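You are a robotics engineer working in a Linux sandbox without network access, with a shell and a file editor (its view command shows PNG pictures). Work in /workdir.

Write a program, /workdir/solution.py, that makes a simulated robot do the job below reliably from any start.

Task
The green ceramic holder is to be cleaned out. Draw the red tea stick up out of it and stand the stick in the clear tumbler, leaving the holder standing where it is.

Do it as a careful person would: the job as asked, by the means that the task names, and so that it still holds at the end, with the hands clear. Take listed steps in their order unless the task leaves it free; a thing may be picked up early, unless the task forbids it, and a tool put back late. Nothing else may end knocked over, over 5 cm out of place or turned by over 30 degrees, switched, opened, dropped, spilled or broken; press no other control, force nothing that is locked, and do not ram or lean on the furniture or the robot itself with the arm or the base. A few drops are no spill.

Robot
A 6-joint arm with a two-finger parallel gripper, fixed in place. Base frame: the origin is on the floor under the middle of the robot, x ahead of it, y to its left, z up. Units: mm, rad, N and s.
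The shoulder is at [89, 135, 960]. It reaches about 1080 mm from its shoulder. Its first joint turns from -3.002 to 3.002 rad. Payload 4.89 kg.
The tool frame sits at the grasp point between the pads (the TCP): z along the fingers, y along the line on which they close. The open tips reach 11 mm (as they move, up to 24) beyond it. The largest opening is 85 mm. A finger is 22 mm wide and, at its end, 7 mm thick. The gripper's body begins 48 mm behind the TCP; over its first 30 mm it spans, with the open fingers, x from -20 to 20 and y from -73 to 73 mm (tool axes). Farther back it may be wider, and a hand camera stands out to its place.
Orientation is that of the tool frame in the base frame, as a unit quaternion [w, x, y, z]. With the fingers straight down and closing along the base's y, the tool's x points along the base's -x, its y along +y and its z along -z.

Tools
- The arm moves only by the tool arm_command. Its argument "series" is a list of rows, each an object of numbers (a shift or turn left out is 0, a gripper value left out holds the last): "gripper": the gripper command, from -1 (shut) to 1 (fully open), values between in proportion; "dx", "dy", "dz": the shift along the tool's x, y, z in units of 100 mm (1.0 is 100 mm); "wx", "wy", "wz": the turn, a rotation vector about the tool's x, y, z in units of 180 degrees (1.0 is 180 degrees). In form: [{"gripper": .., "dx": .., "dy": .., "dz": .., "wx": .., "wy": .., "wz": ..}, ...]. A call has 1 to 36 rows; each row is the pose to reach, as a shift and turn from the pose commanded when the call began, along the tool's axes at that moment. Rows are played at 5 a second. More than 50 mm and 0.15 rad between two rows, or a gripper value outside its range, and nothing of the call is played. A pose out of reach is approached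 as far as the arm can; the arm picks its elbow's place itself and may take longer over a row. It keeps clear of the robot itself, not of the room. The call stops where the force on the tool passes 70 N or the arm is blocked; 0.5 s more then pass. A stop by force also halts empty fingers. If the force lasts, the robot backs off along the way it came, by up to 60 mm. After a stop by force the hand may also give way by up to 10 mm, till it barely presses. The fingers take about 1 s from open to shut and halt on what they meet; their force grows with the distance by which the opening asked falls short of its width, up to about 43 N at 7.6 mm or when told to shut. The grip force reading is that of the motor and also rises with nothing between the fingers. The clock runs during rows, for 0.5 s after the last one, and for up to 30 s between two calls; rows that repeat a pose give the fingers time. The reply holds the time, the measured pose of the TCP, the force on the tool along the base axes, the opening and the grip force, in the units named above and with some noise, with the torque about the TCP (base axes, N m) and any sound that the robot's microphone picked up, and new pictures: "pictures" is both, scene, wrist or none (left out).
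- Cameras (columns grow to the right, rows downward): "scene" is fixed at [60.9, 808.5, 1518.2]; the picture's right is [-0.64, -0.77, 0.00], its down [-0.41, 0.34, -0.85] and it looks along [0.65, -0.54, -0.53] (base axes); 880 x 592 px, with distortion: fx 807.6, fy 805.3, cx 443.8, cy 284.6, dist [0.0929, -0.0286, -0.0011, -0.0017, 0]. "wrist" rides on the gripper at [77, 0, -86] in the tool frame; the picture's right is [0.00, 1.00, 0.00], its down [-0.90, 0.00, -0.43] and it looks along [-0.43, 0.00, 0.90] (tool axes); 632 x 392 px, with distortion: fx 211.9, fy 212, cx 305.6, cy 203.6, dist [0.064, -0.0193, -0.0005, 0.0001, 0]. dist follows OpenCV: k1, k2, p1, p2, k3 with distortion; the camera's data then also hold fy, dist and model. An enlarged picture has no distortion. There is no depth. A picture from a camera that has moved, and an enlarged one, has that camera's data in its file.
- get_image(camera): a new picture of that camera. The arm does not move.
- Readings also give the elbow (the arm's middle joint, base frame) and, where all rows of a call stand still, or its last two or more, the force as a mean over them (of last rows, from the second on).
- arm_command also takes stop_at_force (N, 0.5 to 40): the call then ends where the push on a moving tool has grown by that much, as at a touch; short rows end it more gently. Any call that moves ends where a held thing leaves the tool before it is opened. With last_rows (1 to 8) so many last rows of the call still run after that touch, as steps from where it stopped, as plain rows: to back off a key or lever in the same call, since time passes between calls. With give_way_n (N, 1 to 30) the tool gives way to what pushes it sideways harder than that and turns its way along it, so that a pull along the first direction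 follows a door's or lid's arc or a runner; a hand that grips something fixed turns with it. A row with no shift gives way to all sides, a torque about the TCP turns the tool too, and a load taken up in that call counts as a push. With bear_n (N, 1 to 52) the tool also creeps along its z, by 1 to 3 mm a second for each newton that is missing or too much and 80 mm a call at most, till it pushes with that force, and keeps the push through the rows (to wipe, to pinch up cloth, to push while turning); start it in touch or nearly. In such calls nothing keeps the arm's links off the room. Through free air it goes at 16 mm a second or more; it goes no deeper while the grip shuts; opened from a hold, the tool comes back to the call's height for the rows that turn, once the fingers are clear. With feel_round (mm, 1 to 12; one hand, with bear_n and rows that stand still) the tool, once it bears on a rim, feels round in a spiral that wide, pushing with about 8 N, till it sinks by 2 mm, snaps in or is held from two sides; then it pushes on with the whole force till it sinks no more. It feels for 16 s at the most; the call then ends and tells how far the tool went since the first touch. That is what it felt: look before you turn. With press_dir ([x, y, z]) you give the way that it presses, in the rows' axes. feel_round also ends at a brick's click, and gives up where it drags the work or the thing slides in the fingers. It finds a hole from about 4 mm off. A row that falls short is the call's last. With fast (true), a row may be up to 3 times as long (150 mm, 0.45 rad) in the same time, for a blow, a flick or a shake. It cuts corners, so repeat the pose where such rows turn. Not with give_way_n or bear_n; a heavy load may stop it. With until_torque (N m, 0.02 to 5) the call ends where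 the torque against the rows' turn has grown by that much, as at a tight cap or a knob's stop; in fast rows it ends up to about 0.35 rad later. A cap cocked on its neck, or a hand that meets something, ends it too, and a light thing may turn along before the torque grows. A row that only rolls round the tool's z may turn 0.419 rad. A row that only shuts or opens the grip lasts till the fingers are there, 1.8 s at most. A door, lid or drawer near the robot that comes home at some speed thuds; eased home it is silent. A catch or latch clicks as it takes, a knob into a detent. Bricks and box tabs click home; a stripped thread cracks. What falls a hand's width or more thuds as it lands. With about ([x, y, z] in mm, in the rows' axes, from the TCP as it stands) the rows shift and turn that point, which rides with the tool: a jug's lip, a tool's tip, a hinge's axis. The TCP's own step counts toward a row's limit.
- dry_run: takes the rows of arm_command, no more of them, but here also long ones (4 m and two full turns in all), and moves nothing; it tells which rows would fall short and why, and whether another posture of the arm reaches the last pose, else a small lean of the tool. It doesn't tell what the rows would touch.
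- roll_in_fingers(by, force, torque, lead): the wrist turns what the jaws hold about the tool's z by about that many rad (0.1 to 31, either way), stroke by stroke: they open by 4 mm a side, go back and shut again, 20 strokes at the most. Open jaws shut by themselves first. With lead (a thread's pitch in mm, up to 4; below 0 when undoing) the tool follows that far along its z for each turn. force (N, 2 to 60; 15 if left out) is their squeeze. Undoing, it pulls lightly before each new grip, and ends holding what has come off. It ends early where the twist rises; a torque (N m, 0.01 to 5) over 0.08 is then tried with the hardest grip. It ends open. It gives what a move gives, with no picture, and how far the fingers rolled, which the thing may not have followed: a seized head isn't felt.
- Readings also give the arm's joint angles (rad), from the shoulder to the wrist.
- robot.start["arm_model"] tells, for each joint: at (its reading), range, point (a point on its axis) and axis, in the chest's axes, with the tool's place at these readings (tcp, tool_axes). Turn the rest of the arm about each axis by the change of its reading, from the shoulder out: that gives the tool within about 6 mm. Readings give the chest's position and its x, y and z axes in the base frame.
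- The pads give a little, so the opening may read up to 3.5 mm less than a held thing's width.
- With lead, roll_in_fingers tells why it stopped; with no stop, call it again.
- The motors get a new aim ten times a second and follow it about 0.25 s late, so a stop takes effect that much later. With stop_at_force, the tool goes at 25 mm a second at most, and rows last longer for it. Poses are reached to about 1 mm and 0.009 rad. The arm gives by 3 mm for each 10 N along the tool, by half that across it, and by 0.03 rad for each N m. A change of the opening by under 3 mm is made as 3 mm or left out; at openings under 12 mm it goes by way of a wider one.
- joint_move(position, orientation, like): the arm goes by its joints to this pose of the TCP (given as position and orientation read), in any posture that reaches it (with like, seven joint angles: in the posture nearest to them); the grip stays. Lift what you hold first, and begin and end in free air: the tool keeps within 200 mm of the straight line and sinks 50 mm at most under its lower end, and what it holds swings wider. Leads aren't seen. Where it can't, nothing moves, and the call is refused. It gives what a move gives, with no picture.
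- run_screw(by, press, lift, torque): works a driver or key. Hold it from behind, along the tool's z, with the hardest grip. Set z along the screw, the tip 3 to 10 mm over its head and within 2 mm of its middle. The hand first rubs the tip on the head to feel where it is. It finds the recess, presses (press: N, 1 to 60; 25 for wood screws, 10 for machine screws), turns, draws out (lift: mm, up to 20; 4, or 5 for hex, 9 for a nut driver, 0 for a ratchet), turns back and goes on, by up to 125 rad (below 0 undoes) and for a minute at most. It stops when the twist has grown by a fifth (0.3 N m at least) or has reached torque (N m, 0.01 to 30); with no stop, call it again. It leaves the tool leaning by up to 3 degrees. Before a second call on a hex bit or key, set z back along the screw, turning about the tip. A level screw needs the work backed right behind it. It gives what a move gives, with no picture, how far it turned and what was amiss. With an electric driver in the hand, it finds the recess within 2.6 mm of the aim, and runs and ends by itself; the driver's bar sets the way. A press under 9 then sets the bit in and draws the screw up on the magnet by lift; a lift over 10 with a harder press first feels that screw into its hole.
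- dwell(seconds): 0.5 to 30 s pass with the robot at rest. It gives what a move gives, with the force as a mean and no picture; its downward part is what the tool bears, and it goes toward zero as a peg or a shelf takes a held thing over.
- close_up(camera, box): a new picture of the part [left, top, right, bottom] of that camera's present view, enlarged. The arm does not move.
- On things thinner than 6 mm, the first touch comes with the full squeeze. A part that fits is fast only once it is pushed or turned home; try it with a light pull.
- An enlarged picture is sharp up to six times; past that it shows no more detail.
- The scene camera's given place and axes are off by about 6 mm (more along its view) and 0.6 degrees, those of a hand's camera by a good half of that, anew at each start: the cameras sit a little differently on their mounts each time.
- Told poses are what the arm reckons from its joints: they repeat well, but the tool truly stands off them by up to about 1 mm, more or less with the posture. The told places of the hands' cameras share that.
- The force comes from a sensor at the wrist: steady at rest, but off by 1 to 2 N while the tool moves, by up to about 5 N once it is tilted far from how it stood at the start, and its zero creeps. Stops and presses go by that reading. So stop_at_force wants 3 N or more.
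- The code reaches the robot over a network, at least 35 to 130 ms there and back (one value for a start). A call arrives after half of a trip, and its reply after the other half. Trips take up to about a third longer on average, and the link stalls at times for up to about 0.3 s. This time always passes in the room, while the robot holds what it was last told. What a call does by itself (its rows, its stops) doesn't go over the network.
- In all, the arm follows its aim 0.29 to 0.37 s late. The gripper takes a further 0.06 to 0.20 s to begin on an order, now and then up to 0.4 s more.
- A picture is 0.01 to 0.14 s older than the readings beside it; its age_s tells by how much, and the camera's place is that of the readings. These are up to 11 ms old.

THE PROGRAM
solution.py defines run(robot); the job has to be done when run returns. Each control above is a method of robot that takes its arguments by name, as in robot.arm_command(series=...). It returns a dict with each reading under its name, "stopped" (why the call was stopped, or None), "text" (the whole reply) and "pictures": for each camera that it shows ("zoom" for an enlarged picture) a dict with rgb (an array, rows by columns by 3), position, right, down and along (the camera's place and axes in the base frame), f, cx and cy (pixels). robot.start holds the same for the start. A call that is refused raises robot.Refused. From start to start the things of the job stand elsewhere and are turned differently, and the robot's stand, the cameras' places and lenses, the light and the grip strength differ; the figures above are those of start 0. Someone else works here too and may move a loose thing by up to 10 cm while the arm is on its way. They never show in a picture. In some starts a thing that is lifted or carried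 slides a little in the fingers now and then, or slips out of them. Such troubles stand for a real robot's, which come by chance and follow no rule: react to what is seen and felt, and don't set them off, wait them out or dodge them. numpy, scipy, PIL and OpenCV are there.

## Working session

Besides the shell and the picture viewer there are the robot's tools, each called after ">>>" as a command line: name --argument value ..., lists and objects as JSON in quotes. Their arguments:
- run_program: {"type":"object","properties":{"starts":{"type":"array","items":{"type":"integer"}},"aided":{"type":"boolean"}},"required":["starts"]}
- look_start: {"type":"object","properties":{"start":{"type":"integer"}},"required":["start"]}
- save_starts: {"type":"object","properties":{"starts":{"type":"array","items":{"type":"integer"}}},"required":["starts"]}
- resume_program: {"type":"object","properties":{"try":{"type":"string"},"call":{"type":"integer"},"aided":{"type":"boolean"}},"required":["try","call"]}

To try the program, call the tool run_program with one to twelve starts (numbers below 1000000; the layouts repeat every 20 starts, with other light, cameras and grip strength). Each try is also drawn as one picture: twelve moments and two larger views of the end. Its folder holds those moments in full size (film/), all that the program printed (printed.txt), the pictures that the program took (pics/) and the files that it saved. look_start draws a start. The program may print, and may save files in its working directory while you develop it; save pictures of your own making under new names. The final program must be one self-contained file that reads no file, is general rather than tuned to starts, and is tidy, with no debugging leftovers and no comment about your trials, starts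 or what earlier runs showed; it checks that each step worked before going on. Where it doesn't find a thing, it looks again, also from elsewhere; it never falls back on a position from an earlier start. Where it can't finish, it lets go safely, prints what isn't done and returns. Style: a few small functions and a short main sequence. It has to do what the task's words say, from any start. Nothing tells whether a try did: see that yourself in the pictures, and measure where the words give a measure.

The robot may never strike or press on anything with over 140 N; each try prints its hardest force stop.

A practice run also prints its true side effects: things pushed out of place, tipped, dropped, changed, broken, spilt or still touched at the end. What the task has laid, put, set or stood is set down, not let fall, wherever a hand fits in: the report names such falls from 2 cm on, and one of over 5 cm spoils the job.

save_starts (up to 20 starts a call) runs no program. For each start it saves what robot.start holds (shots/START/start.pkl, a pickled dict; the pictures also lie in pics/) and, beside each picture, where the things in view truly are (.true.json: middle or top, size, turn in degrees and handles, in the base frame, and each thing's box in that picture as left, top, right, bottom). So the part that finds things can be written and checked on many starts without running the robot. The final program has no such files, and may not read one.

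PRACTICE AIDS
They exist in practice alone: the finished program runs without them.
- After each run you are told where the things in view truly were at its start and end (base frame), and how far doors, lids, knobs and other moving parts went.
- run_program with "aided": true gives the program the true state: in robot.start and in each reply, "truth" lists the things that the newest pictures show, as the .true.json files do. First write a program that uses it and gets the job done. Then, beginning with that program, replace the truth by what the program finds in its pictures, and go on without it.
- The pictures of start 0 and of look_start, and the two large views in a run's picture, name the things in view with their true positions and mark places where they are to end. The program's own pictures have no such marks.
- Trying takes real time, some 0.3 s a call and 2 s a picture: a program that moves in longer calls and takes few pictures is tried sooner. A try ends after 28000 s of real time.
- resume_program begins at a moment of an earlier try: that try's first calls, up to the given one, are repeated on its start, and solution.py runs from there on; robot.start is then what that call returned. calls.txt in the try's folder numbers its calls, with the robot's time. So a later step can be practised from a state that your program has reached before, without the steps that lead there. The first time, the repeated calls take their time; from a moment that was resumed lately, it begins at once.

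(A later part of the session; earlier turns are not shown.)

View /tmp/H.png

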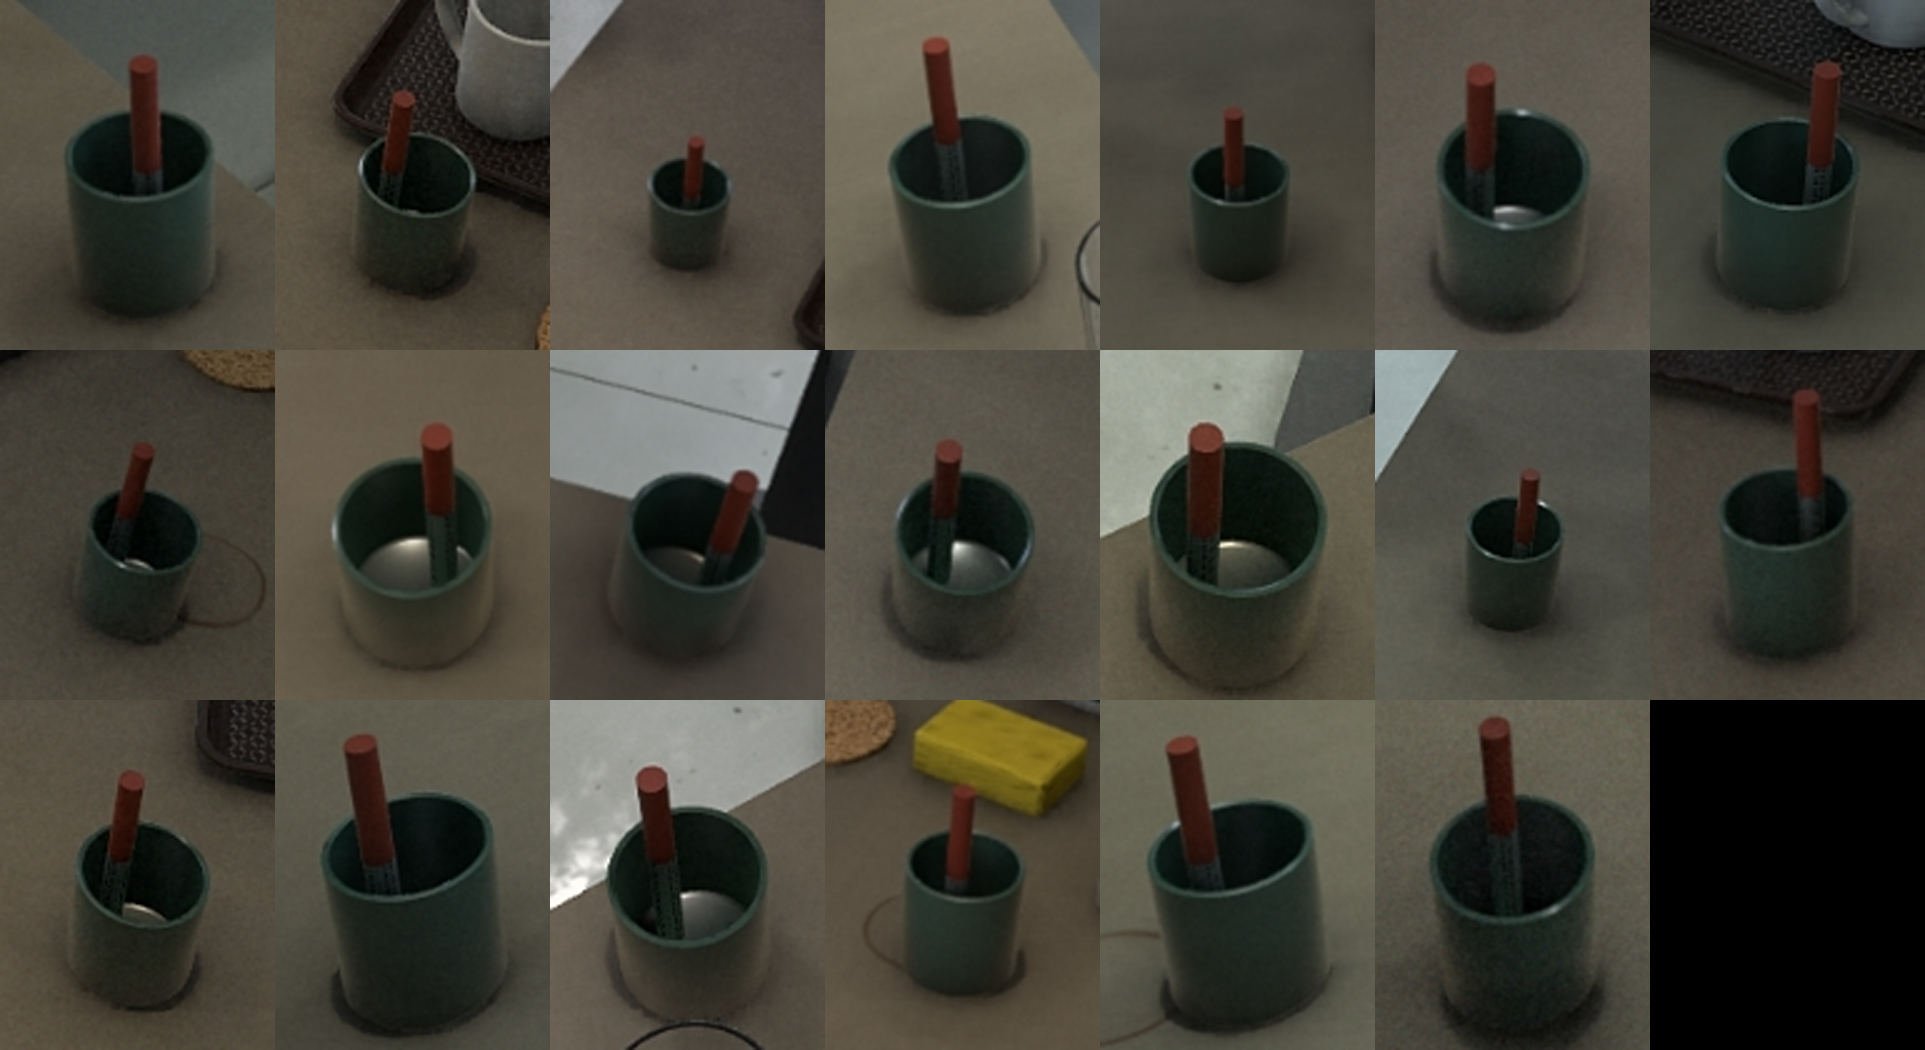

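View /tmp/T.png

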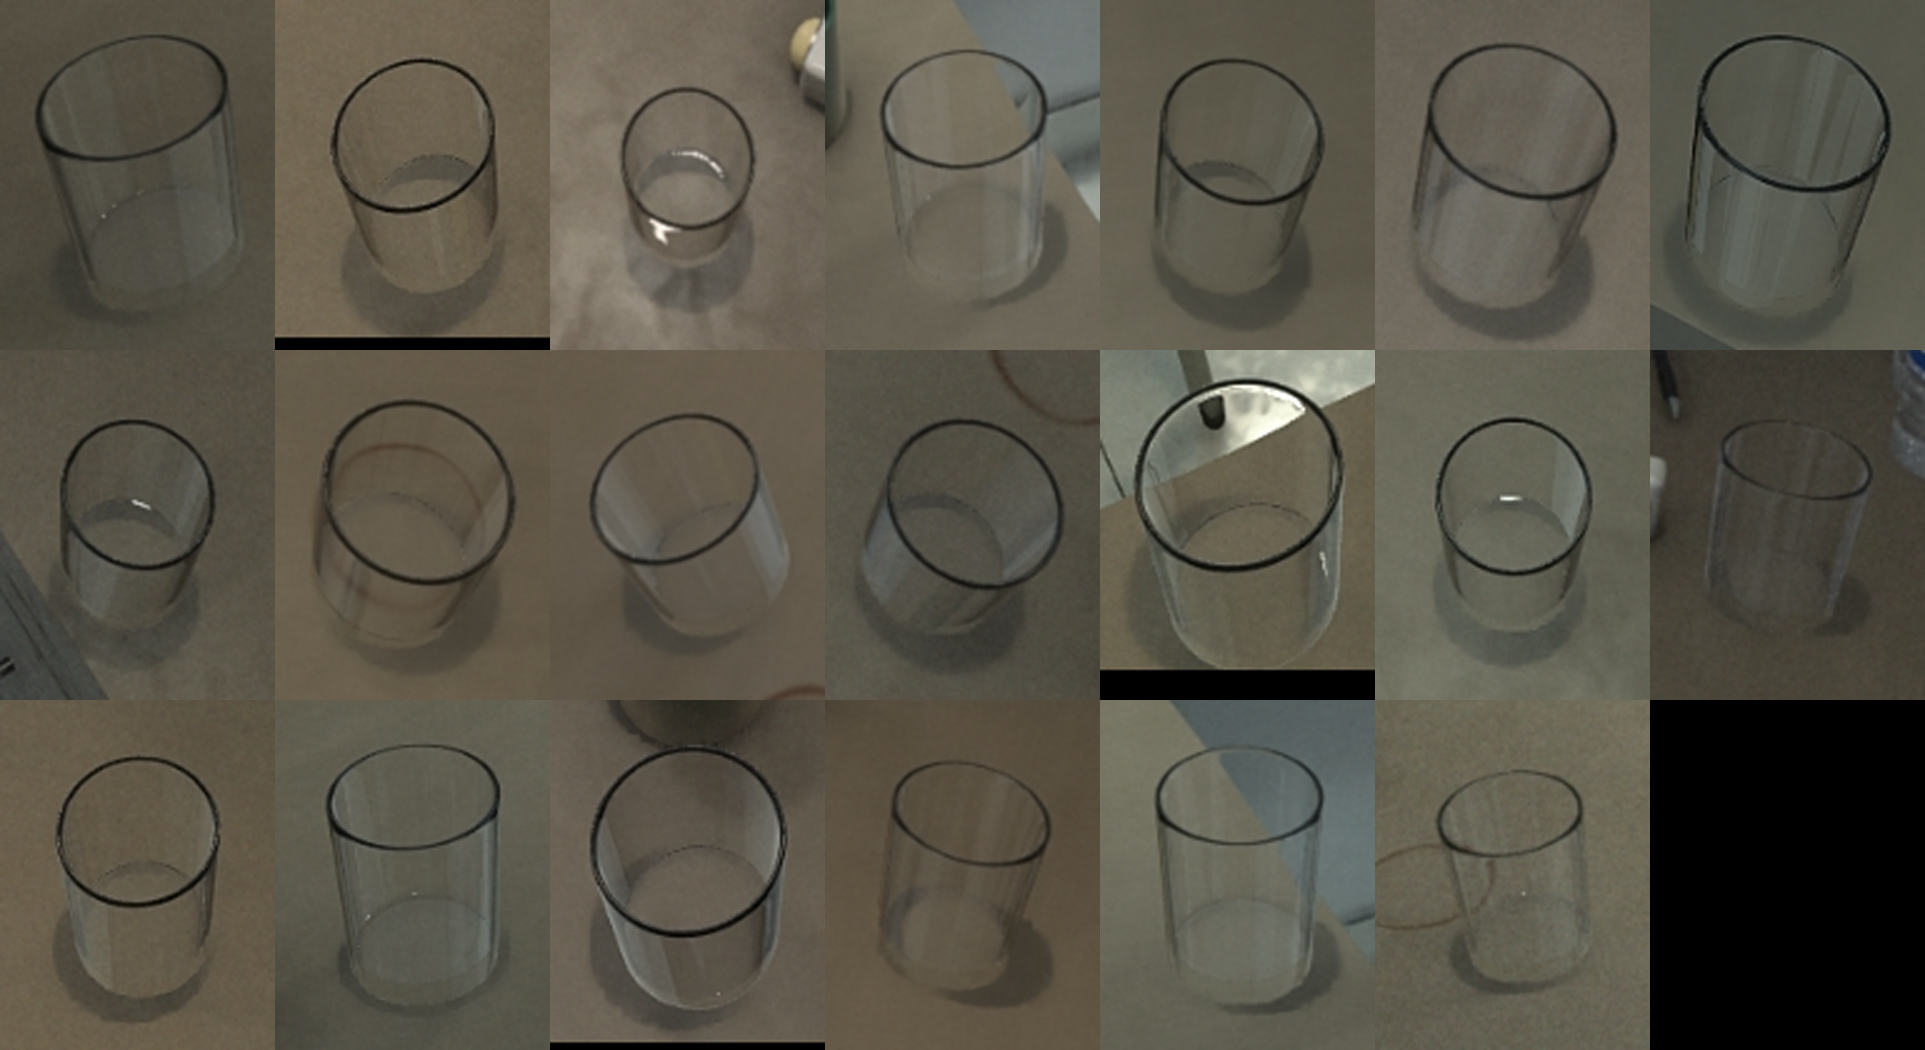

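```bash
cd /workdir; cat > dev/kin.py <<'E'
import numpy as np
from scipy.spatial.transform import Rotation as Rot
class Kin:
    def __init__(s,start):
        m=start['arm_model']; C=np.array(start['chest axes']).T; c=np.array(start['chest position'])
        s.q0=np.array(m['at']); s.lim=np.array(m['range'])
        s.pts=np.array(m['point'])@C.T+c; s.ax=np.array(m['axis'])@C.T
        s.tcp=C@np.array(m['tcp'])+c; s.R=C@np.array(m['tool_axes']).T
    def fk(s,q):
        R=np.eye(3);t=np.zeros(3);P=[];A=[]
        turns=Rot.from_rotvec(s.ax*(q-s.q0)[:,None]).as_matrix()
        for p,a,T in zip(s.pts,s.ax,turns):
            P.append(R@p+t);A.append(R@a)
            t=t+R@(p-T@p);R=R@T
        return R@s.tcp+t,R@s.R,np.array(P),np.array(A)
    def ik(s,p,R,q):
        q=np.array(q,float)
        for _ in range(60):
            pp,RR,P,A=s.fk(q)
            e=np.r_[p-pp,300*Rot.from_matrix(R@RR.T).as_rotvec()]
            if np.linalg.norm(e)<0.5: return q
            J=np.vstack([np.cross(A,pp-P).T,300*A.T])
            d=np.linalg.solve(J.T@J+25*np.eye(7),J.T@e)
            q=np.clip(q+d*min(1,0.4/np.abs(d).max()),s.lim[:,0],s.lim[:,1])
        return None
def hand(yaw,pitch):
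    h=np.array([np.cos(yaw),np.sin(yaw),0]);up=np.array([0,0,1.])
    z=h*np.sin(pitch)-up*np.cos(pitch);x=h*np.cos(pitch)+up*np.sin(pitch)
    return np.column_stack([x,np.cross(z,x),z])
E
cat > dev/reach.py <<'E'
import pickle,json,numpy as np,sys
sys.path.insert(0,'dev')
from kin import *
np.set_printoptions(precision=2,suppress=True,linewidth=150)
for i in (2,13,9,4):
    s=pickle.load(open(f'shots/{i}/start.pkl','rb'));K=Kin(s)
    t={x['name']:x for x in json.load(open(f'shots/{i}/pics/000_scene.true.json'))['things']}
    print(i,s['joint angles'])
    n,z=(('tumbler',1100) if i in(2,13) else ('tea stick',980))
    c=np.array(t[n]['centre']);c[2]=z
    az=np.arctan2(c[1],c[0]-60)
    for pitch in (30,45,55,65):
        for off in (-25,10,25):
            best=None
            for q7 in (-2.8,2.8):
                q=K.ik(c,hand(az+np.radians(off),np.radians(pitch)),[az-0.2,0.5,0,1.2,2.0,1.57,q7])
                if q is not None: print('  ',n,pitch,off,q,K.fk(q)[2][3:5,2])
E
python3 dev/reach.py
```

```text
2 [0.211, -0.202, 0.0, 1.58, 1.379, 1.569, 0.213]
   tumbler 55 10 [-0.22  1.29  0.    0.08  2.29  1.27  2.92] [1079.2  1158.85]
   tumbler 65 10 [-0.23  1.19  0.    0.39  2.69  1.23  2.97] [1118.07 1113.01]
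   tumbler 65 25 [-0.29  1.33  0.    0.1   2.45  0.95  2.8 ] [1060.89 1116.98]
13 [1.042, -0.276, 0.0, 1.471, 1.196, 1.571, 1.042]
   tumbler 45 10 [0.67 1.17 0.   0.21 2.13 1.32 2.88] [1126.18 1202.86]
   tumbler 55 -25 [ 0.8   1.16  0.    0.33  2.42  1.88 -2.92] [1128.41 1158.94]
   tumbler 55 10 [0.66 1.06 0.   0.54 2.52 1.26 2.92] [1168.96 1159.03]
   tumbler 55 25 [0.6  1.12 0.   0.4  2.35 1.02 2.7 ] [1145.38 1164.93]
   tumbler 65 -25 [ 0.81  1.14  0.    0.49  2.73  1.92 -2.97] [1136.03 1113.02]
   tumbler 65 10 [0.65 1.05 0.   0.67 2.83 1.22 2.97] [1171.96 1113.01]
   tumbler 65 25 [0.59 1.11 0.   0.55 2.68 0.94 2.79] [1150.63 1117.13]
9 [0.175, -0.168, 0.0, 1.473, 1.306, 1.573, 0.175]
   tea stick 30 -25 [ 1.11 -0.19  0.    2.41  2.74  1.66 -2.98] [1377.44 1140.12]
   tea stick 30 10 [ 0.88 -0.25  0.    2.43  2.61  1.26  2.56] [1371.24 1147.78]
   tea stick 30 25 [ 0.81 -0.25  0.    2.39  2.46  1.14  2.23] [1371.84 1158.96]
   tea stick 45 -25 [ 1.14 -0.11  0.    2.56  3.22  1.73 -2.98] [1382.23 1081.26]
   tea stick 45 10 [ 0.76 -0.25  0.    2.61  2.99  1.06  2.54] [1371.95 1092.56]
   tea stick 45 25 [ 0.66 -0.26  0.    2.56  2.7   0.88  2.16] [1370.06 1111.63]
   tea stick 55 -25 [ 1.16  0.03  0.    2.63  3.6   1.77 -3.  ] [1384.74 1037.7 ]
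   tea stick 55 10 [ 0.68 -0.14  0.    2.72  3.33  0.91  2.56] [1380.45 1050.12]
   tea stick 55 25 [ 0.57 -0.21  0.    2.66  2.9   0.69  2.14] [1375.38 1074.88]
   tea stick 65 -25 [ 1.19  0.24  0.    2.67  4.02  1.81 -3.03] [1373.2   992.21]
   tea stick 65 10 [0.6  0.1  0.   2.8  3.8  0.76 2.63] [1382.94 1003.01]
   tea stick 65 25 [ 0.49 -0.06  0.    2.74  3.19  0.51  2.14] [1384.   1033.19]
4 [1.129, -0.082, 0.0, 1.377, 1.295, 1.573, 1.131]
   tea stick 30 -25 [ 0.88 -0.1   0.    2.34  2.75  1.67 -2.96] [1382.97 1140.43]
   tea stick 30 10 [ 0.68 -0.16  0.    2.37  2.65  1.28  2.6 ] [1379.79 1146.84]
   tea stick 30 25 [ 0.61 -0.15  0.    2.33  2.51  1.16  2.28] [1380.16 1157.2 ]
   tea stick 45 -25 [ 0.92 -0.03  0.    2.48  3.23  1.74 -2.97] [1384.97 1081.47]
   tea stick 45 10 [ 0.58 -0.13  0.    2.54  3.06  1.09  2.6 ] [1381.36 1090.59]
   tea stick 45 25 [ 0.48 -0.15  0.    2.49  2.79  0.9   2.24] [1380.35 1107.49]
   tea stick 55 -25 [ 0.94  0.1   0.    2.55  3.59  1.79 -2.99] [1383.2  1037.63]
   tea stick 55 10 [ 0.51 -0.03  0.    2.64  3.41  0.96  2.63] [1384.96 1047.17]
   tea stick 55 25 [ 0.4  -0.08  0.    2.59  3.04  0.73  2.24] [1383.8  1068.06]
   tea stick 65 -25 [ 0.96  0.28  0.    2.59  3.98  1.83 -3.02] [1369.04  992.06]
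   tea stick 65 10 [0.45 0.18 0.   2.7  3.84 0.83 2.7 ] [1378.5   999.99]
   tea stick 65 25 [0.33 0.08 0.   2.66 3.38 0.55 2.29] [1383.73 1022.57]
```

```bash
cd /workdir; cat > solution.py <<'E'
import pickle
import numpy as np
from scipy.spatial.transform import Rotation as Rot
UP=np.array([0,0,1.])
LOG=[]
def hand(yaw,pitch):
    h=np.array([np.cos(yaw),np.sin(yaw),0])
    z=h*np.sin(pitch)-UP*np.cos(pitch);x=h*np.cos(pitch)+UP*np.sin(pitch)
    return np.column_stack([x,np.cross(z,x),z])
class Arm:
    def __init__(s,robot):
        s.robot=robot;s.r=robot.start;s.truth={t['name']:t for t in s.r['truth']}
    def call(s,name,tag='',**kw):
        r=getattr(s.robot,name)(**kw)
        if 'position' in r: s.r=r
        for t in r.get('truth',[]): s.truth[t['name']]=t
        if r.get('pictures'): LOG.append((tag,r))
        print(name,tag,{k:r.get(k) for k in ('time','position','contact_force','moment','opening','grasp_force','stopped')})
        for t in r.get('truth',[]):
            if t['name'].startswith('t'): print('      ',t['name'],t['centre'],t['tilt'],t['foot_top_z'])
        return r
    @property
    def p(s): return np.array(s.r['position'])
    @property
    def R(s):
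        w,x,y,z=s.r['orientation'];return Rot.from_quat([x,y,z,w]).as_matrix()
    def go(s,p,R=None,grip=None,step=35,tag='',**kw):
        R=s.R if R is None else R
        d=s.R.T@(p-s.p);w=Rot.from_matrix(s.R.T@R).as_rotvec()
        n=int(min(36,max(1,np.ceil(np.linalg.norm(d)/step),np.ceil(np.linalg.norm(w)/0.12))))
        rows=[dict(zip(('dx','dy','dz','wx','wy','wz'),map(float,np.r_[d/100,w/np.pi]*k/n))) for k in range(1,n+1)]
        if grip is not None:
            for r in rows: r['gripper']=grip
        return s.call('arm_command',tag,series=rows,**kw)
    def swing(s,p,R):
        x,y,z,w=Rot.from_matrix(R).as_quat()
        az=np.arctan2(p[1],p[0]-60)
        return s.call('joint_move',position=list(map(float,p)),orientation=[w,x,y,z],like=[az-0.25,0.5,0,1.5,2.7,1.2,2.7])
def facing(p,pitch): return hand(np.arctan2(p[1],p[0]-60)+np.radians(10),pitch)
def run(robot):
    a=Arm(robot)
    try: main(a)
    finally: pickle.dump(LOG,open('log.pkl','wb'))
def zoom(a,cam,pt,half,tag):
    pic=a.call('get_image',tag,camera=cam)['pictures'][cam]
    v=pt-pic['position'];u=pic['cx']+pic['f']*(v@pic['right'])/(v@pic['along']);w=pic['cy']+pic['f']*(v@pic['down'])/(v@pic['along'])
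    a.call('close_up',tag+'_zoom',camera=cam,box=[int(u-half),int(w-half),int(u+half),int(w+half)])
def main(a):
    c=lambda n:np.array(a.truth[n]['centre'])
    far=np.hypot(*(c('tumbler')[:2]-[60,0]))
    pitch=np.radians(np.clip(50+(far-900)/10,50,65))
    g=c('tea stick')+UP*(62.5-28)
    R=facing(g,pitch)
    a.swing(g-60*R[:,2]+UP*70,R)
    print(a.r['text'])
    a.call('get_image','far',camera='wrist')
    g=c('tea stick')+UP*(62.5-28)
    a.go(g-70*R[:,2],R,tag='pre',pictures='both')
    zoom(a,'wrist',g,50,'pre')
    g=c('tea stick')+UP*(62.5-28)
    a.go(g-70*R[:,2],R,grip=0.0)
    a.go(g,R,step=15,tag='at',pictures='both')
    a.call('arm_command','shut',series=[{'gripper':-1}],pictures='both')
    a.go(g+UP*110,R,step=20,tag='lift',pictures='both')
    zoom(a,'wrist',a.p,50,'lift')
    t=c('tumbler');t[2]=g[2]+110
    R=facing(t,pitch)
    a.go(t,R,tag='over',pictures='both')
    t=c('tumbler');t[2]=g[2]+110
    a.go(t,R)
    zoom(a,'scene',t-UP*80,100,'over')
    t[2]=g[2]+25
    a.go(t,R,step=15,tag='in',pictures='both')
    t[2]=g[2]-8
    a.go(t,R,step=1,tag='touch',stop_at_force=3,pictures='both')
    print(a.r['text'])
    a.call('dwell',seconds=0.5)
    a.call('arm_command','open',series=[{'gripper':g} for g in np.linspace(-0.9,0,6)],pictures='both')
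    a.go(a.p-70*R[:,2]+UP*20,R,step=15,tag='away',pictures='both')
    a.call('dwell',seconds=1)
    zoom(a,'scene',t,100,'end')
E
```

```text
(no output)
```

>>> run_program --starts '[0]' --aided true

```text
start 0: the program crashed; ended at 4 s after 1 calls; force stops 0; side effects: none; picture: runs/002_start0/film.png
truly, at the start (base frame, mm): tea stick middle [627.0, 413.0, 946.0], turned 158.0 degrees; tumbler middle [684.0, 618.0, 924.0], turned -62.0 degrees; tea stick holder middle [640.0, 408.0, 915.0], turned 158.0 degrees
truly, at the end (base frame, mm): tea stick middle [627.0, 413.0, 946.0], turned 158.0 degrees; tumbler middle [684.0, 618.0, 924.0], turned -62.0 degrees; tea stick holder middle [640.0, 408.0, 915.0], turned 158.0 degrees
truly, parts that move: top drawer slides from 0 (shut) to 370 (open) mm: 0 at the start, 0 to 0 on the way, 0 at the end
joint_move  {'time': 4.3, 'position': [595.1, 380.2, 1088.8], 'contact_force': [-0.8, 0.6, -0.8], 'moment': [0.07, -0.21, -0.13], 'opening': 85.3, 'grasp_force': 0.1, 'stopped': None}
       tea stick [627.0, 413.0, 946.0] 0 [884.0, 1009.0]
       tumbler [684.0, 618.0, 924.0] 0 [880.0, 968.0]
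       tea stick holder [640.0, 408.0, 915.0] 0 [880.0, 950.0]
Traceback (most recent call last):
  File "solution.py", line 42, in run
    try: main(a)
         ~~~~^^^
  File "solution.py", line 54, in main
    a.swing(g-60*R[:,2]+UP*70,R)
    ~~~~~~~^^^^^^^^^^^^^^^^^^^^^
  File "solution.py", line 38, in swing
    return s.call('joint_move',position=list(map(float,p)),orientation=[w,x,y,z],like=[az-0.25,0.5,0,1.5,2.7,1.2,2.7])
           ~~~~~~^^^^^^^^^^^^^^^^^^^^^^^^^^^^^^^^^^^^^^^^^^^^^^^^^^^^^^^^^^^^^^^^^^^^^^^^^^^^^^^^^^^^^^^^^^^^^^^^^^^^^
  File "solution.py", line 20, in call
    if t['name'].startswith('t'): print('      ',t['name'],t['centre'],t['tilt'],t['foot_top_z'])
                                                                       ~^^^^^^^^
KeyError: 'tilt'
```

```bash
cd /workdir; sed -i "s/t\['name'\].startswith('t')/t['name'] in ('tea stick','tumbler')/" solution.py
```

```text
(no output)
```

>>> run_program --starts '[0]' --aided true

```text
start 0: the program ran to its end; ended at 32 s after 23 calls; force stops 0; side effects: none; picture: runs/003_start0/film.png
truly, at the start (base frame, mm): tea stick middle [627.0, 413.0, 946.0], turned 158.0 degrees; tumbler middle [684.0, 618.0, 924.0], turned -62.0 degrees; tea stick holder middle [640.0, 408.0, 915.0], turned 158.0 degrees
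truly, at the end (base frame, mm): tea stick middle [684.0, 619.0, 954.0], turned 167.0 degrees; tumbler middle [684.0, 618.0, 924.0], turned -62.0 degrees; tea stick holder middle [640.0, 408.0, 915.0], turned 158.0 degrees; night light middle [740.0, 767.0, 901.0], turned 96.0 degrees; sponge middle [610.0, 860.0, 895.0]; coaster middle [485.0, 860.0, 883.0], turned -75.0 degrees; mug middle [325.0, 720.0, 928.0], turned -110.0 degrees; spray bottle middle [625.0, 984.0, 1015.0], turned -15.0 degrees; pen middle [755.0, 950.0, 885.0], turned -78.0 degrees; water bottle middle [920.0, 900.0, 986.0], turned -90.0 degrees
truly, parts that move: top drawer slides from 0 (shut) to 370 (open) mm: 0 at the start, 0 to 0 on the way, 0 at the end; spray bottle trigger turns from 0 (shut) to 20 (open) degrees: -0 at the start, -0 to -0 on the way, -0 at the end
on the tool changed by as much as was asked; the commanded pose now lies on the row's line, as far along as the tool got"}
       tea stick [684.0, 619.0, 955.0] 0 [892.0, 1017.0]
       tumbler [684.0, 618.0, 924.0] 0 [880.0, 968.0]
time: 24.2
position: [683.8, 617.9, 987.6]
orientation: [-0.196, 0.805, 0.416, 0.376]
contact_force: [-0.7, 0.7, -0.2]
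moment: [0.1, -0.2, -0.12]
opening: 12.0
grasp_force: 42.4
joint angles: [0.539, 0.73, 0.0, 1.4, 2.962, 1.255, 2.869]
elbow: [298.9, 152.0, 1276.8]
joints allow a turn about the tool's z of: [0.175, -5.934]
chest position: [-0.0, -0.0, 960.0]
chest axes: [[1.0, 0.0, 0.0], [0.0, 1.0, 0.0], [0.0, 0.0, 1.0]]
stopped in row 22: the force on the tool changed by as much as was asked; the commanded pose now lies on the row's line, as far along as the tool got
dwell  {'time': 25.4, 'position': [683.8, 617.9, 987.6], 'contact_force': [-0.7, 0.9, -0.5], 'moment': [0.06, -0.17, -0.13], 'opening': 12.0, 'grasp_force': 43.0, 'stopped': None}
       tea stick [684.0, 619.0, 955.0] 0 [892.0, 1017.0]
       tumbler [684.0, 618.0, 924.0] 0 [880.0, 968.0]
arm_command open {'time': 27.9, 'position': [683.8, 617.9, 987.5], 'contact_force': [-0.6, 0.4, -0.5], 'moment': [0.05, -0.14, -0.08], 'opening': 43.2, 'grasp_force': 0.1, 'stopped': None}
       tea stick [684.0, 619.0, 954.0] 0 [892.0, 1017.0]
       tumbler [684.0, 618.0, 924.0] 0 [880.0, 968.0]
arm_command away {'time': 29.9, 'position': [653.3, 574.5, 1052.6], 'contact_force': [-0.6, 1.3, -0.4], 'moment': [0.0, -0.11, -0.16], 'opening': 43.2, 'grasp_force': 0.0, 'stopped': None}
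       tea stick [684.0, 619.0, 954.0] 0 [892.0, 1017.0]
       tumbler [684.0, 618.0, 924.0] 0 [880.0, 968.0]
dwell  {'time': 31.6, 'position': [653.5, 574.7, 1052.7], 'contact_force': [-0.7, 1.2, -0.8], 'moment': [0.04, -0.16, -0.15], 'opening': 43.2, 'grasp_force': 0.0, 'stopped': None}
       tea stick [684.0, 619.0, 954.0] 0 [892.0, 1017.0]
       tumbler [684.0, 618.0, 924.0] 0 [880.0, 968.0]
get_image end {'time': None, 'position': None, 'contact_force': None, 'moment': None, 'opening': None, 'grasp_force': None, 'stopped': None}
       tea stick [684.0, 619.0, 954.0] 0 [892.0, 1017.0]
       tumbler [684.0, 618.0, 924.0] 0 [880.0, 968.0]
close_up end_zoom {'time': None, 'position': None, 'contact_force': None, 'moment': None, 'opening': None, 'grasp_force': None, 'stopped': None}
       tea stick [684.0, 619.0, 954.0] 0 [892.0, 1017.0]
       tumbler [684.0, 618.0, 924.0] 0 [880.0, 968.0]
```

```bash
cd /workdir; ls runs/003_start0 runs/003_start0/pics; grep -v '^   ' runs/003_start0/printed.txt | cut -c1-230 | grep -v None,.*None,.*None | head -42
```

```text
runs/003_start0:
calls.txt
film
film.png
log.pkl
pics
printed.txt
solution.py

runs/003_start0/pics:
000_scene.json
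000_scene.png
000_wrist.json
000_wrist.png
002_wrist.json
002_wrist.png
003_scene.json
003_scene.png
003_wrist.json
003_wrist.png
004_wrist.json
004_wrist.png
005_zoom.json
005_zoom.png
007_scene.json
007_scene.png
007_wrist.json
007_wrist.png
008_scene.json
008_scene.png
008_wrist.json
008_wrist.png
009_scene.json
009_scene.png
009_wrist.json
009_wrist.png
010_wrist.json
010_wrist.png
011_zoom.json
011_zoom.png
012_scene.json
012_scene.png
012_wrist.json
012_wrist.png
014_scene.json
014_scene.png
015_zoom.json
015_zoom.png
016_scene.json
016_scene.png
016_wrist.json
016_wrist.png
017_scene.json
017_scene.png
017_wrist.json
017_wrist.png
019_scene.json
019_scene.png
019_wrist.json
019_wrist.png
020_scene.json
020_scene.png
020_wrist.json
020_wrist.png
022_scene.json
022_scene.png
023_zoom.json
023_zoom.png
joint_move  {'time': 4.3, 'position': [595.1, 380.2, 1088.8], 'contact_force': [-0.8, 0.6, -0.8], 'moment': [0.07, -0.21, -0.13], 'opening': 85.3, 'grasp_force': 0.1, 'stopped': None}
time: 4.3
position: [595.1, 380.2, 1088.8]
orientation: [-0.167, 0.834, 0.353, 0.389]
contact_force: [-0.8, 0.6, -0.8]
moment: [0.07, -0.21, -0.13]
opening: 85.3
grasp_force: 0.1
joint angles: [0.258, 0.127, 0.0, 2.005, 2.929, 1.159, 2.773]
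elbow: [111.0, 21.0, 1382.0]
chest position: [-0.0, -0.0, 960.0]
chest axes: [[1.0, 0.0, 0.0], [0.0, 1.0, 0.0], [0.0, 0.0, 1.0]]
arm_command pre {'time': 5.6, 'position': [590.0, 373.5, 1025.3], 'contact_force': [-1.2, 0.8, -0.8], 'moment': [0.04, -0.21, -0.14], 'opening': 85.3, 'grasp_force': 0.1, 'stopped': None}
arm_command  {'time': 7.6, 'position': [589.8, 375.3, 1026.3], 'contact_force': [-1.0, 0.5, -0.7], 'moment': [0.06, -0.2, -0.13], 'opening': 42.4, 'grasp_force': 0.0, 'stopped': None}
arm_command at {'time': 9.4, 'position': [627.4, 412.4, 980.0], 'contact_force': [-0.8, 0.2, -0.8], 'moment': [0.08, -0.19, -0.09], 'opening': 42.4, 'grasp_force': 0.1, 'stopped': None}
arm_command shut {'time': 11.2, 'position': [627.1, 412.4, 979.8], 'contact_force': [-1.1, 0.3, -0.7], 'moment': [0.08, -0.2, -0.12], 'opening': 12.0, 'grasp_force': 42.9, 'stopped': None}
arm_command lift {'time': 13.2, 'position': [626.8, 412.5, 1090.9], 'contact_force': [-1.2, 0.9, -0.8], 'moment': [0.04, -0.2, -0.18], 'opening': 12.0, 'grasp_force': 43.1, 'stopped': None}
arm_command over {'time': 15.7, 'position': [683.1, 618.6, 1090.1], 'contact_force': [-0.8, 0.7, -0.6], 'moment': [0.04, -0.17, -0.12], 'opening': 12.0, 'grasp_force': 42.6, 'stopped': None}
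arm_command  {'time': 16.7, 'position': [684.0, 617.6, 1089.9], 'contact_force': [-1.2, 0.7, -1.0], 'moment': [0.07, -0.24, -0.17], 'opening': 12.0, 'grasp_force': 42.6, 'stopped': None}
arm_command in {'time': 19.0, 'position': [684.4, 618.1, 1006.4], 'contact_force': [-0.7, 0.4, -0.4], 'moment': [0.05, -0.13, -0.11], 'opening': 12.0, 'grasp_force': 42.3, 'stopped': None}
arm_command touch {'time': 24.2, 'position': [683.8, 617.9, 987.6], 'contact_force': [-0.7, 0.7, -0.2], 'moment': [0.1, -0.2, -0.12], 'opening': 12.0, 'grasp_force': 42.4, 'stopped': "stopped in row 22: the force on the tool chang
time: 24.2
position: [683.8, 617.9, 987.6]
orientation: [-0.196, 0.805, 0.416, 0.376]
contact_force: [-0.7, 0.7, -0.2]
moment: [0.1, -0.2, -0.12]
opening: 12.0
grasp_force: 42.4
joint angles: [0.539, 0.73, 0.0, 1.4, 2.962, 1.255, 2.869]
elbow: [298.9, 152.0, 1276.8]
joints allow a turn about the tool's z of: [0.175, -5.934]
chest position: [-0.0, -0.0, 960.0]
chest axes: [[1.0, 0.0, 0.0], [0.0, 1.0, 0.0], [0.0, 0.0, 1.0]]
stopped in row 22: the force on the tool changed by as much as was asked; the commanded pose now lies on the row's line, as far along as the tool got
dwell  {'time': 25.4, 'position': [683.8, 617.9, 987.6], 'contact_force': [-0.7, 0.9, -0.5], 'moment': [0.06, -0.17, -0.13], 'opening': 12.0, 'grasp_force': 43.0, 'stopped': None}
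arm_command open {'time': 27.9, 'position': [683.8, 617.9, 987.5], 'contact_force': [-0.6, 0.4, -0.5], 'moment': [0.05, -0.14, -0.08], 'opening': 43.2, 'grasp_force': 0.1, 'stopped': None}
arm_command away {'time': 29.9, 'position': [653.3, 574.5, 1052.6], 'contact_force': [-0.6, 1.3, -0.4], 'moment': [0.0, -0.11, -0.16], 'opening': 43.2, 'grasp_force': 0.0, 'stopped': None}
dwell  {'time': 31.6, 'position': [653.5, 574.7, 1052.7], 'contact_force': [-0.7, 1.2, -0.8], 'moment': [0.04, -0.16, -0.15], 'opening': 43.2, 'grasp_force': 0.0, 'stopped': None}
```

View /workdir/runs/003_start0/film.png

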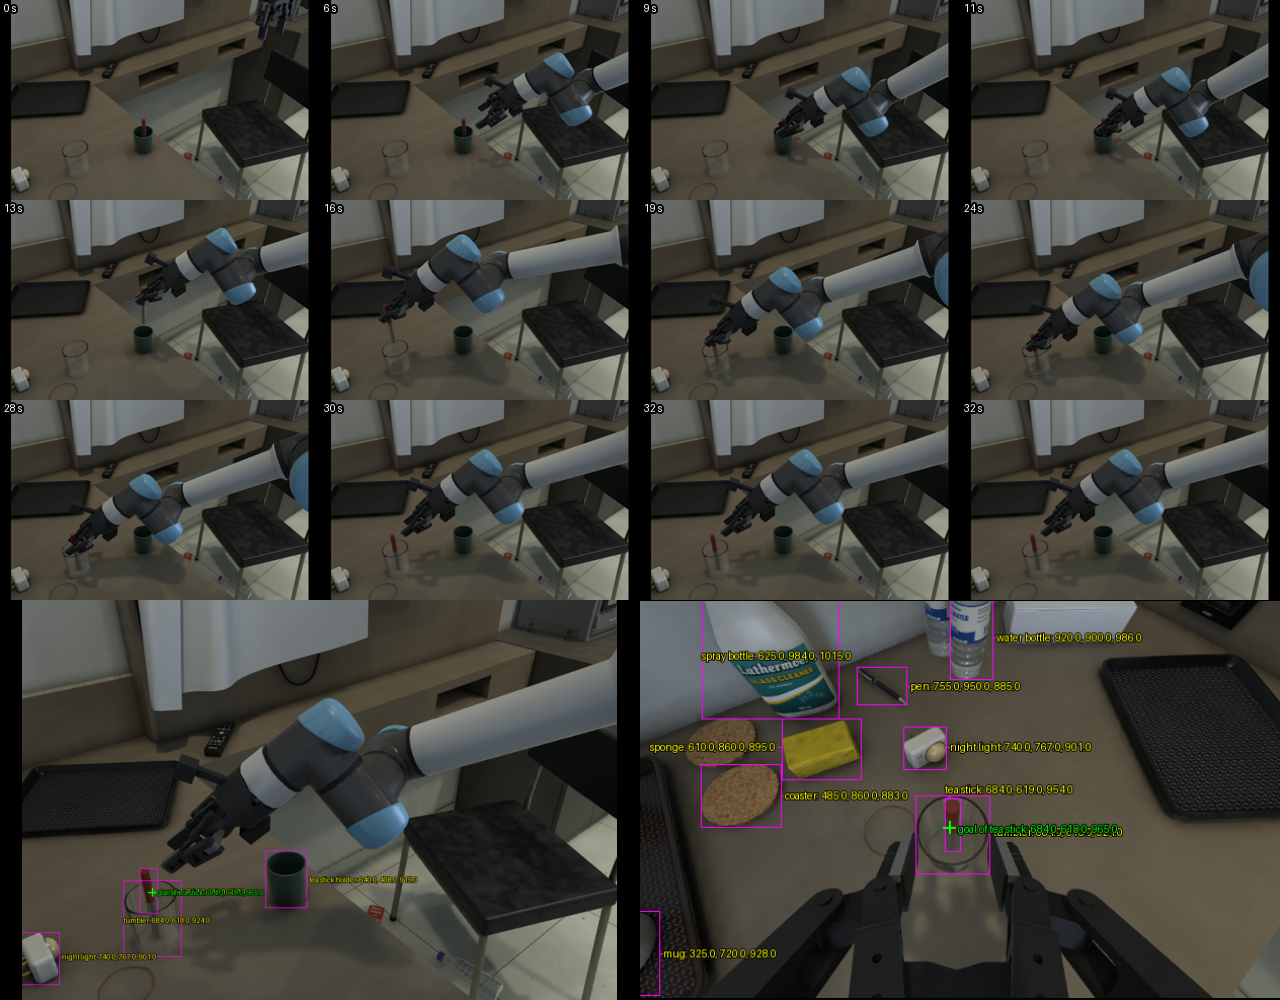

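```bash
cd /workdir; cat > dev/mont.py <<'E'
import sys,cv2,numpy as np
out,cols,w=sys.argv[1],int(sys.argv[2]),int(sys.argv[3]);ims=[]
for f in sys.argv[4:]:
    im=cv2.imread(f);h=int(w*0.67);k=min(w/im.shape[1],h/im.shape[0])
    im=cv2.resize(im,None,fx=k,fy=k,interpolation=cv2.INTER_AREA if k<1 else cv2.INTER_CUBIC)[:h,:w]
    c=np.zeros((h,w,3),np.uint8);c[:im.shape[0],:im.shape[1]]=im
    cv2.putText(c,'/'.join(f.split('/')[-3::2])[:-4],(4,14),0,0.45,(0,255,255),1);ims.append(c)
ims+=[ims[0]*0]*(-len(ims)%cols)
cv2.imwrite(out,np.vstack([np.hstack(ims[i:i+cols]) for i in range(0,len(ims),cols)]))
E
P=runs/003_start0/pics; python3 dev/mont.py /tmp/m.png 3 632 $P/{002_wrist,003_wrist,005_zoom,007_wrist,009_wrist,011_zoom,012_wrist,015_zoom,016_wrist}.png; cat $P/005_zoom.json; python3 -c "
import cv2;print(cv2.imread('$P/005_zoom.png').shape,cv2.imread('$P/015_zoom.png').shape)"
```

```text
{"position": [577.9, 360.6, 1139.7], "right": [0.7213, -0.6927, 0.0029], "down": [-0.6289, -0.6565, -0.4165], "along": [0.2905, 0.2986, -0.9091], "f": 828.1, "cx": 326.0, "cy": 193.0, "age_s": 0.024}(389, 632, 3) (587, 880, 3)
```

View /tmp/m.png

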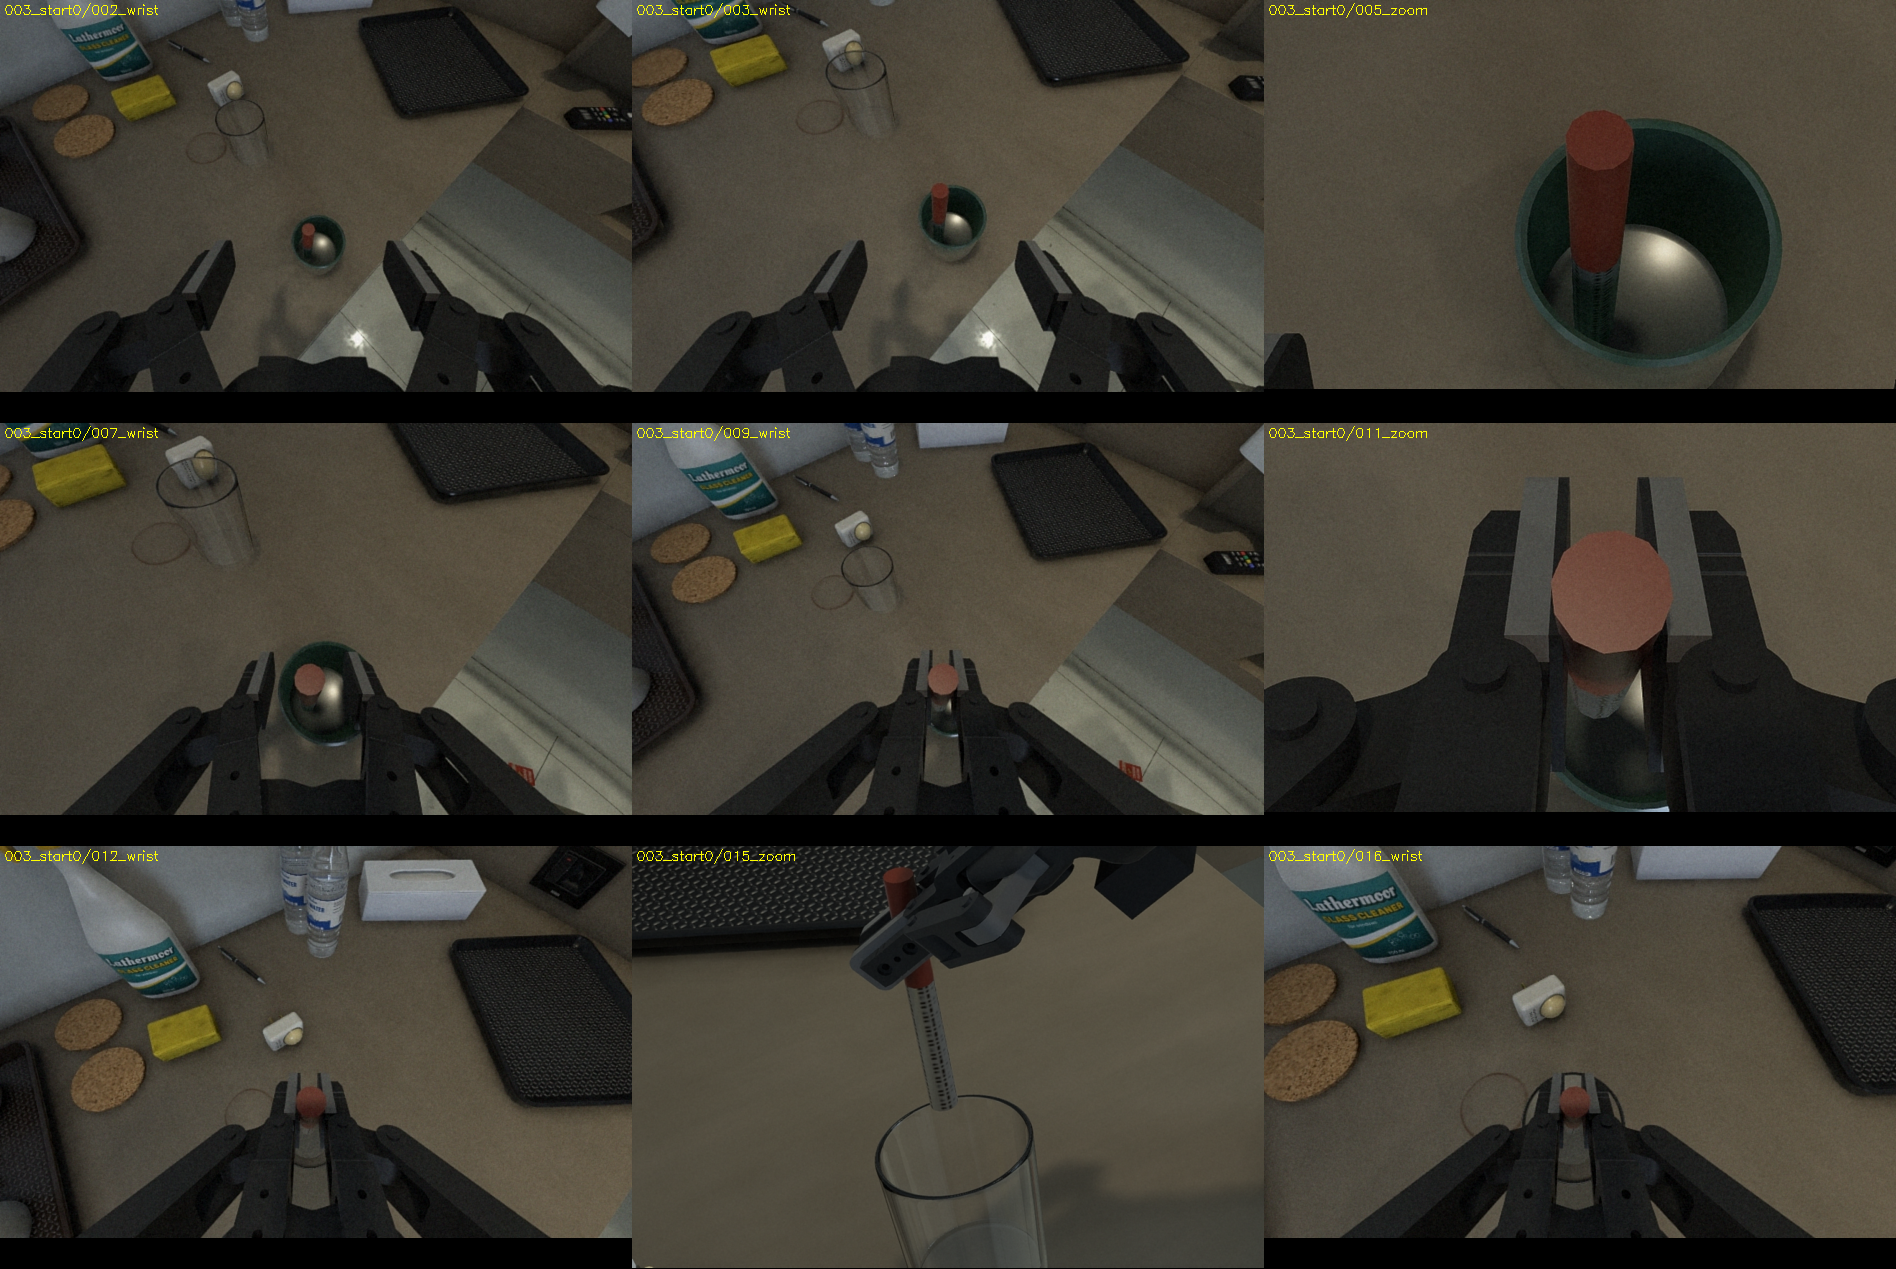

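```bash
cd /workdir; python3 - <<'E'
s=open('solution.py').read()
s=s.replace("LOG=[]","LOG=[]\n_f=open('log.txt','w')\ndef print(*a): _f.write(' '.join(map(str,a))+'\\n');_f.flush()")
s=s.replace("""        print(name,tag,{k:r.get(k) for k in ('time','position','contact_force','moment','opening','grasp_force','stopped')})
        for t in r.get('truth',[]):
            if t['name'] in ('tea stick','tumbler'): print('      ',t['name'],t['centre'],t['tilt'],t['foot_top_z'])
""","""        if 'position' in r: print(name[:5],tag,*[r.get(k) for k in ('time','position','contact_force','opening')],str(r['stopped'])[:70],*[(t['name'][:5],t['centre'],t['tilt']) for t in r.get('truth',[]) if t['name'] in ('tea stick','tumbler')])
""")
s=s.replace("    print(a.r['text'])\n","")
s=s.replace("""    R=facing(t,pitch)
    a.go(t,R,tag='over',pictures='both')
""","""    R=facing(t,pitch)
    h=R[:,2]*[1,1,0];h/=np.linalg.norm(h)
    a.go(t-85*h,R,tag='short',pictures='both')
    zoom(a,'wrist',c('tumbler')+44*UP,60,'short')
    t=c('tumbler');t[2]=g[2]+110
    a.go(t,R,tag='over',pictures='both')
""")
s=s.replace("""    a.go(t,R)
    zoom(a,'scene',t-UP*80,100,'over')
""","""    a.go(t,R)
""")
s=s.replace("    zoom(a,'scene',t,100,'end')\n","    zoom(a,'wrist',t,60,'end')\n")
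s=s.replace("tag='touch',stop_at_force=3,pictures='both'","tag='touch',stop_at_force=3,pictures='wrist'").replace("for g in np.linspace(-0.9,0,6)],pictures='both'","for g in np.linspace(-0.9,0,6)]").replace("series=[{'gripper':-1}],pictures='both'","series=[{'gripper':-1}],pictures='wrist'").replace("tag='at',pictures='both'","tag='at',pictures='wrist'")
open('solution.py','w').write(s)
E
```

```text
(no output)
```

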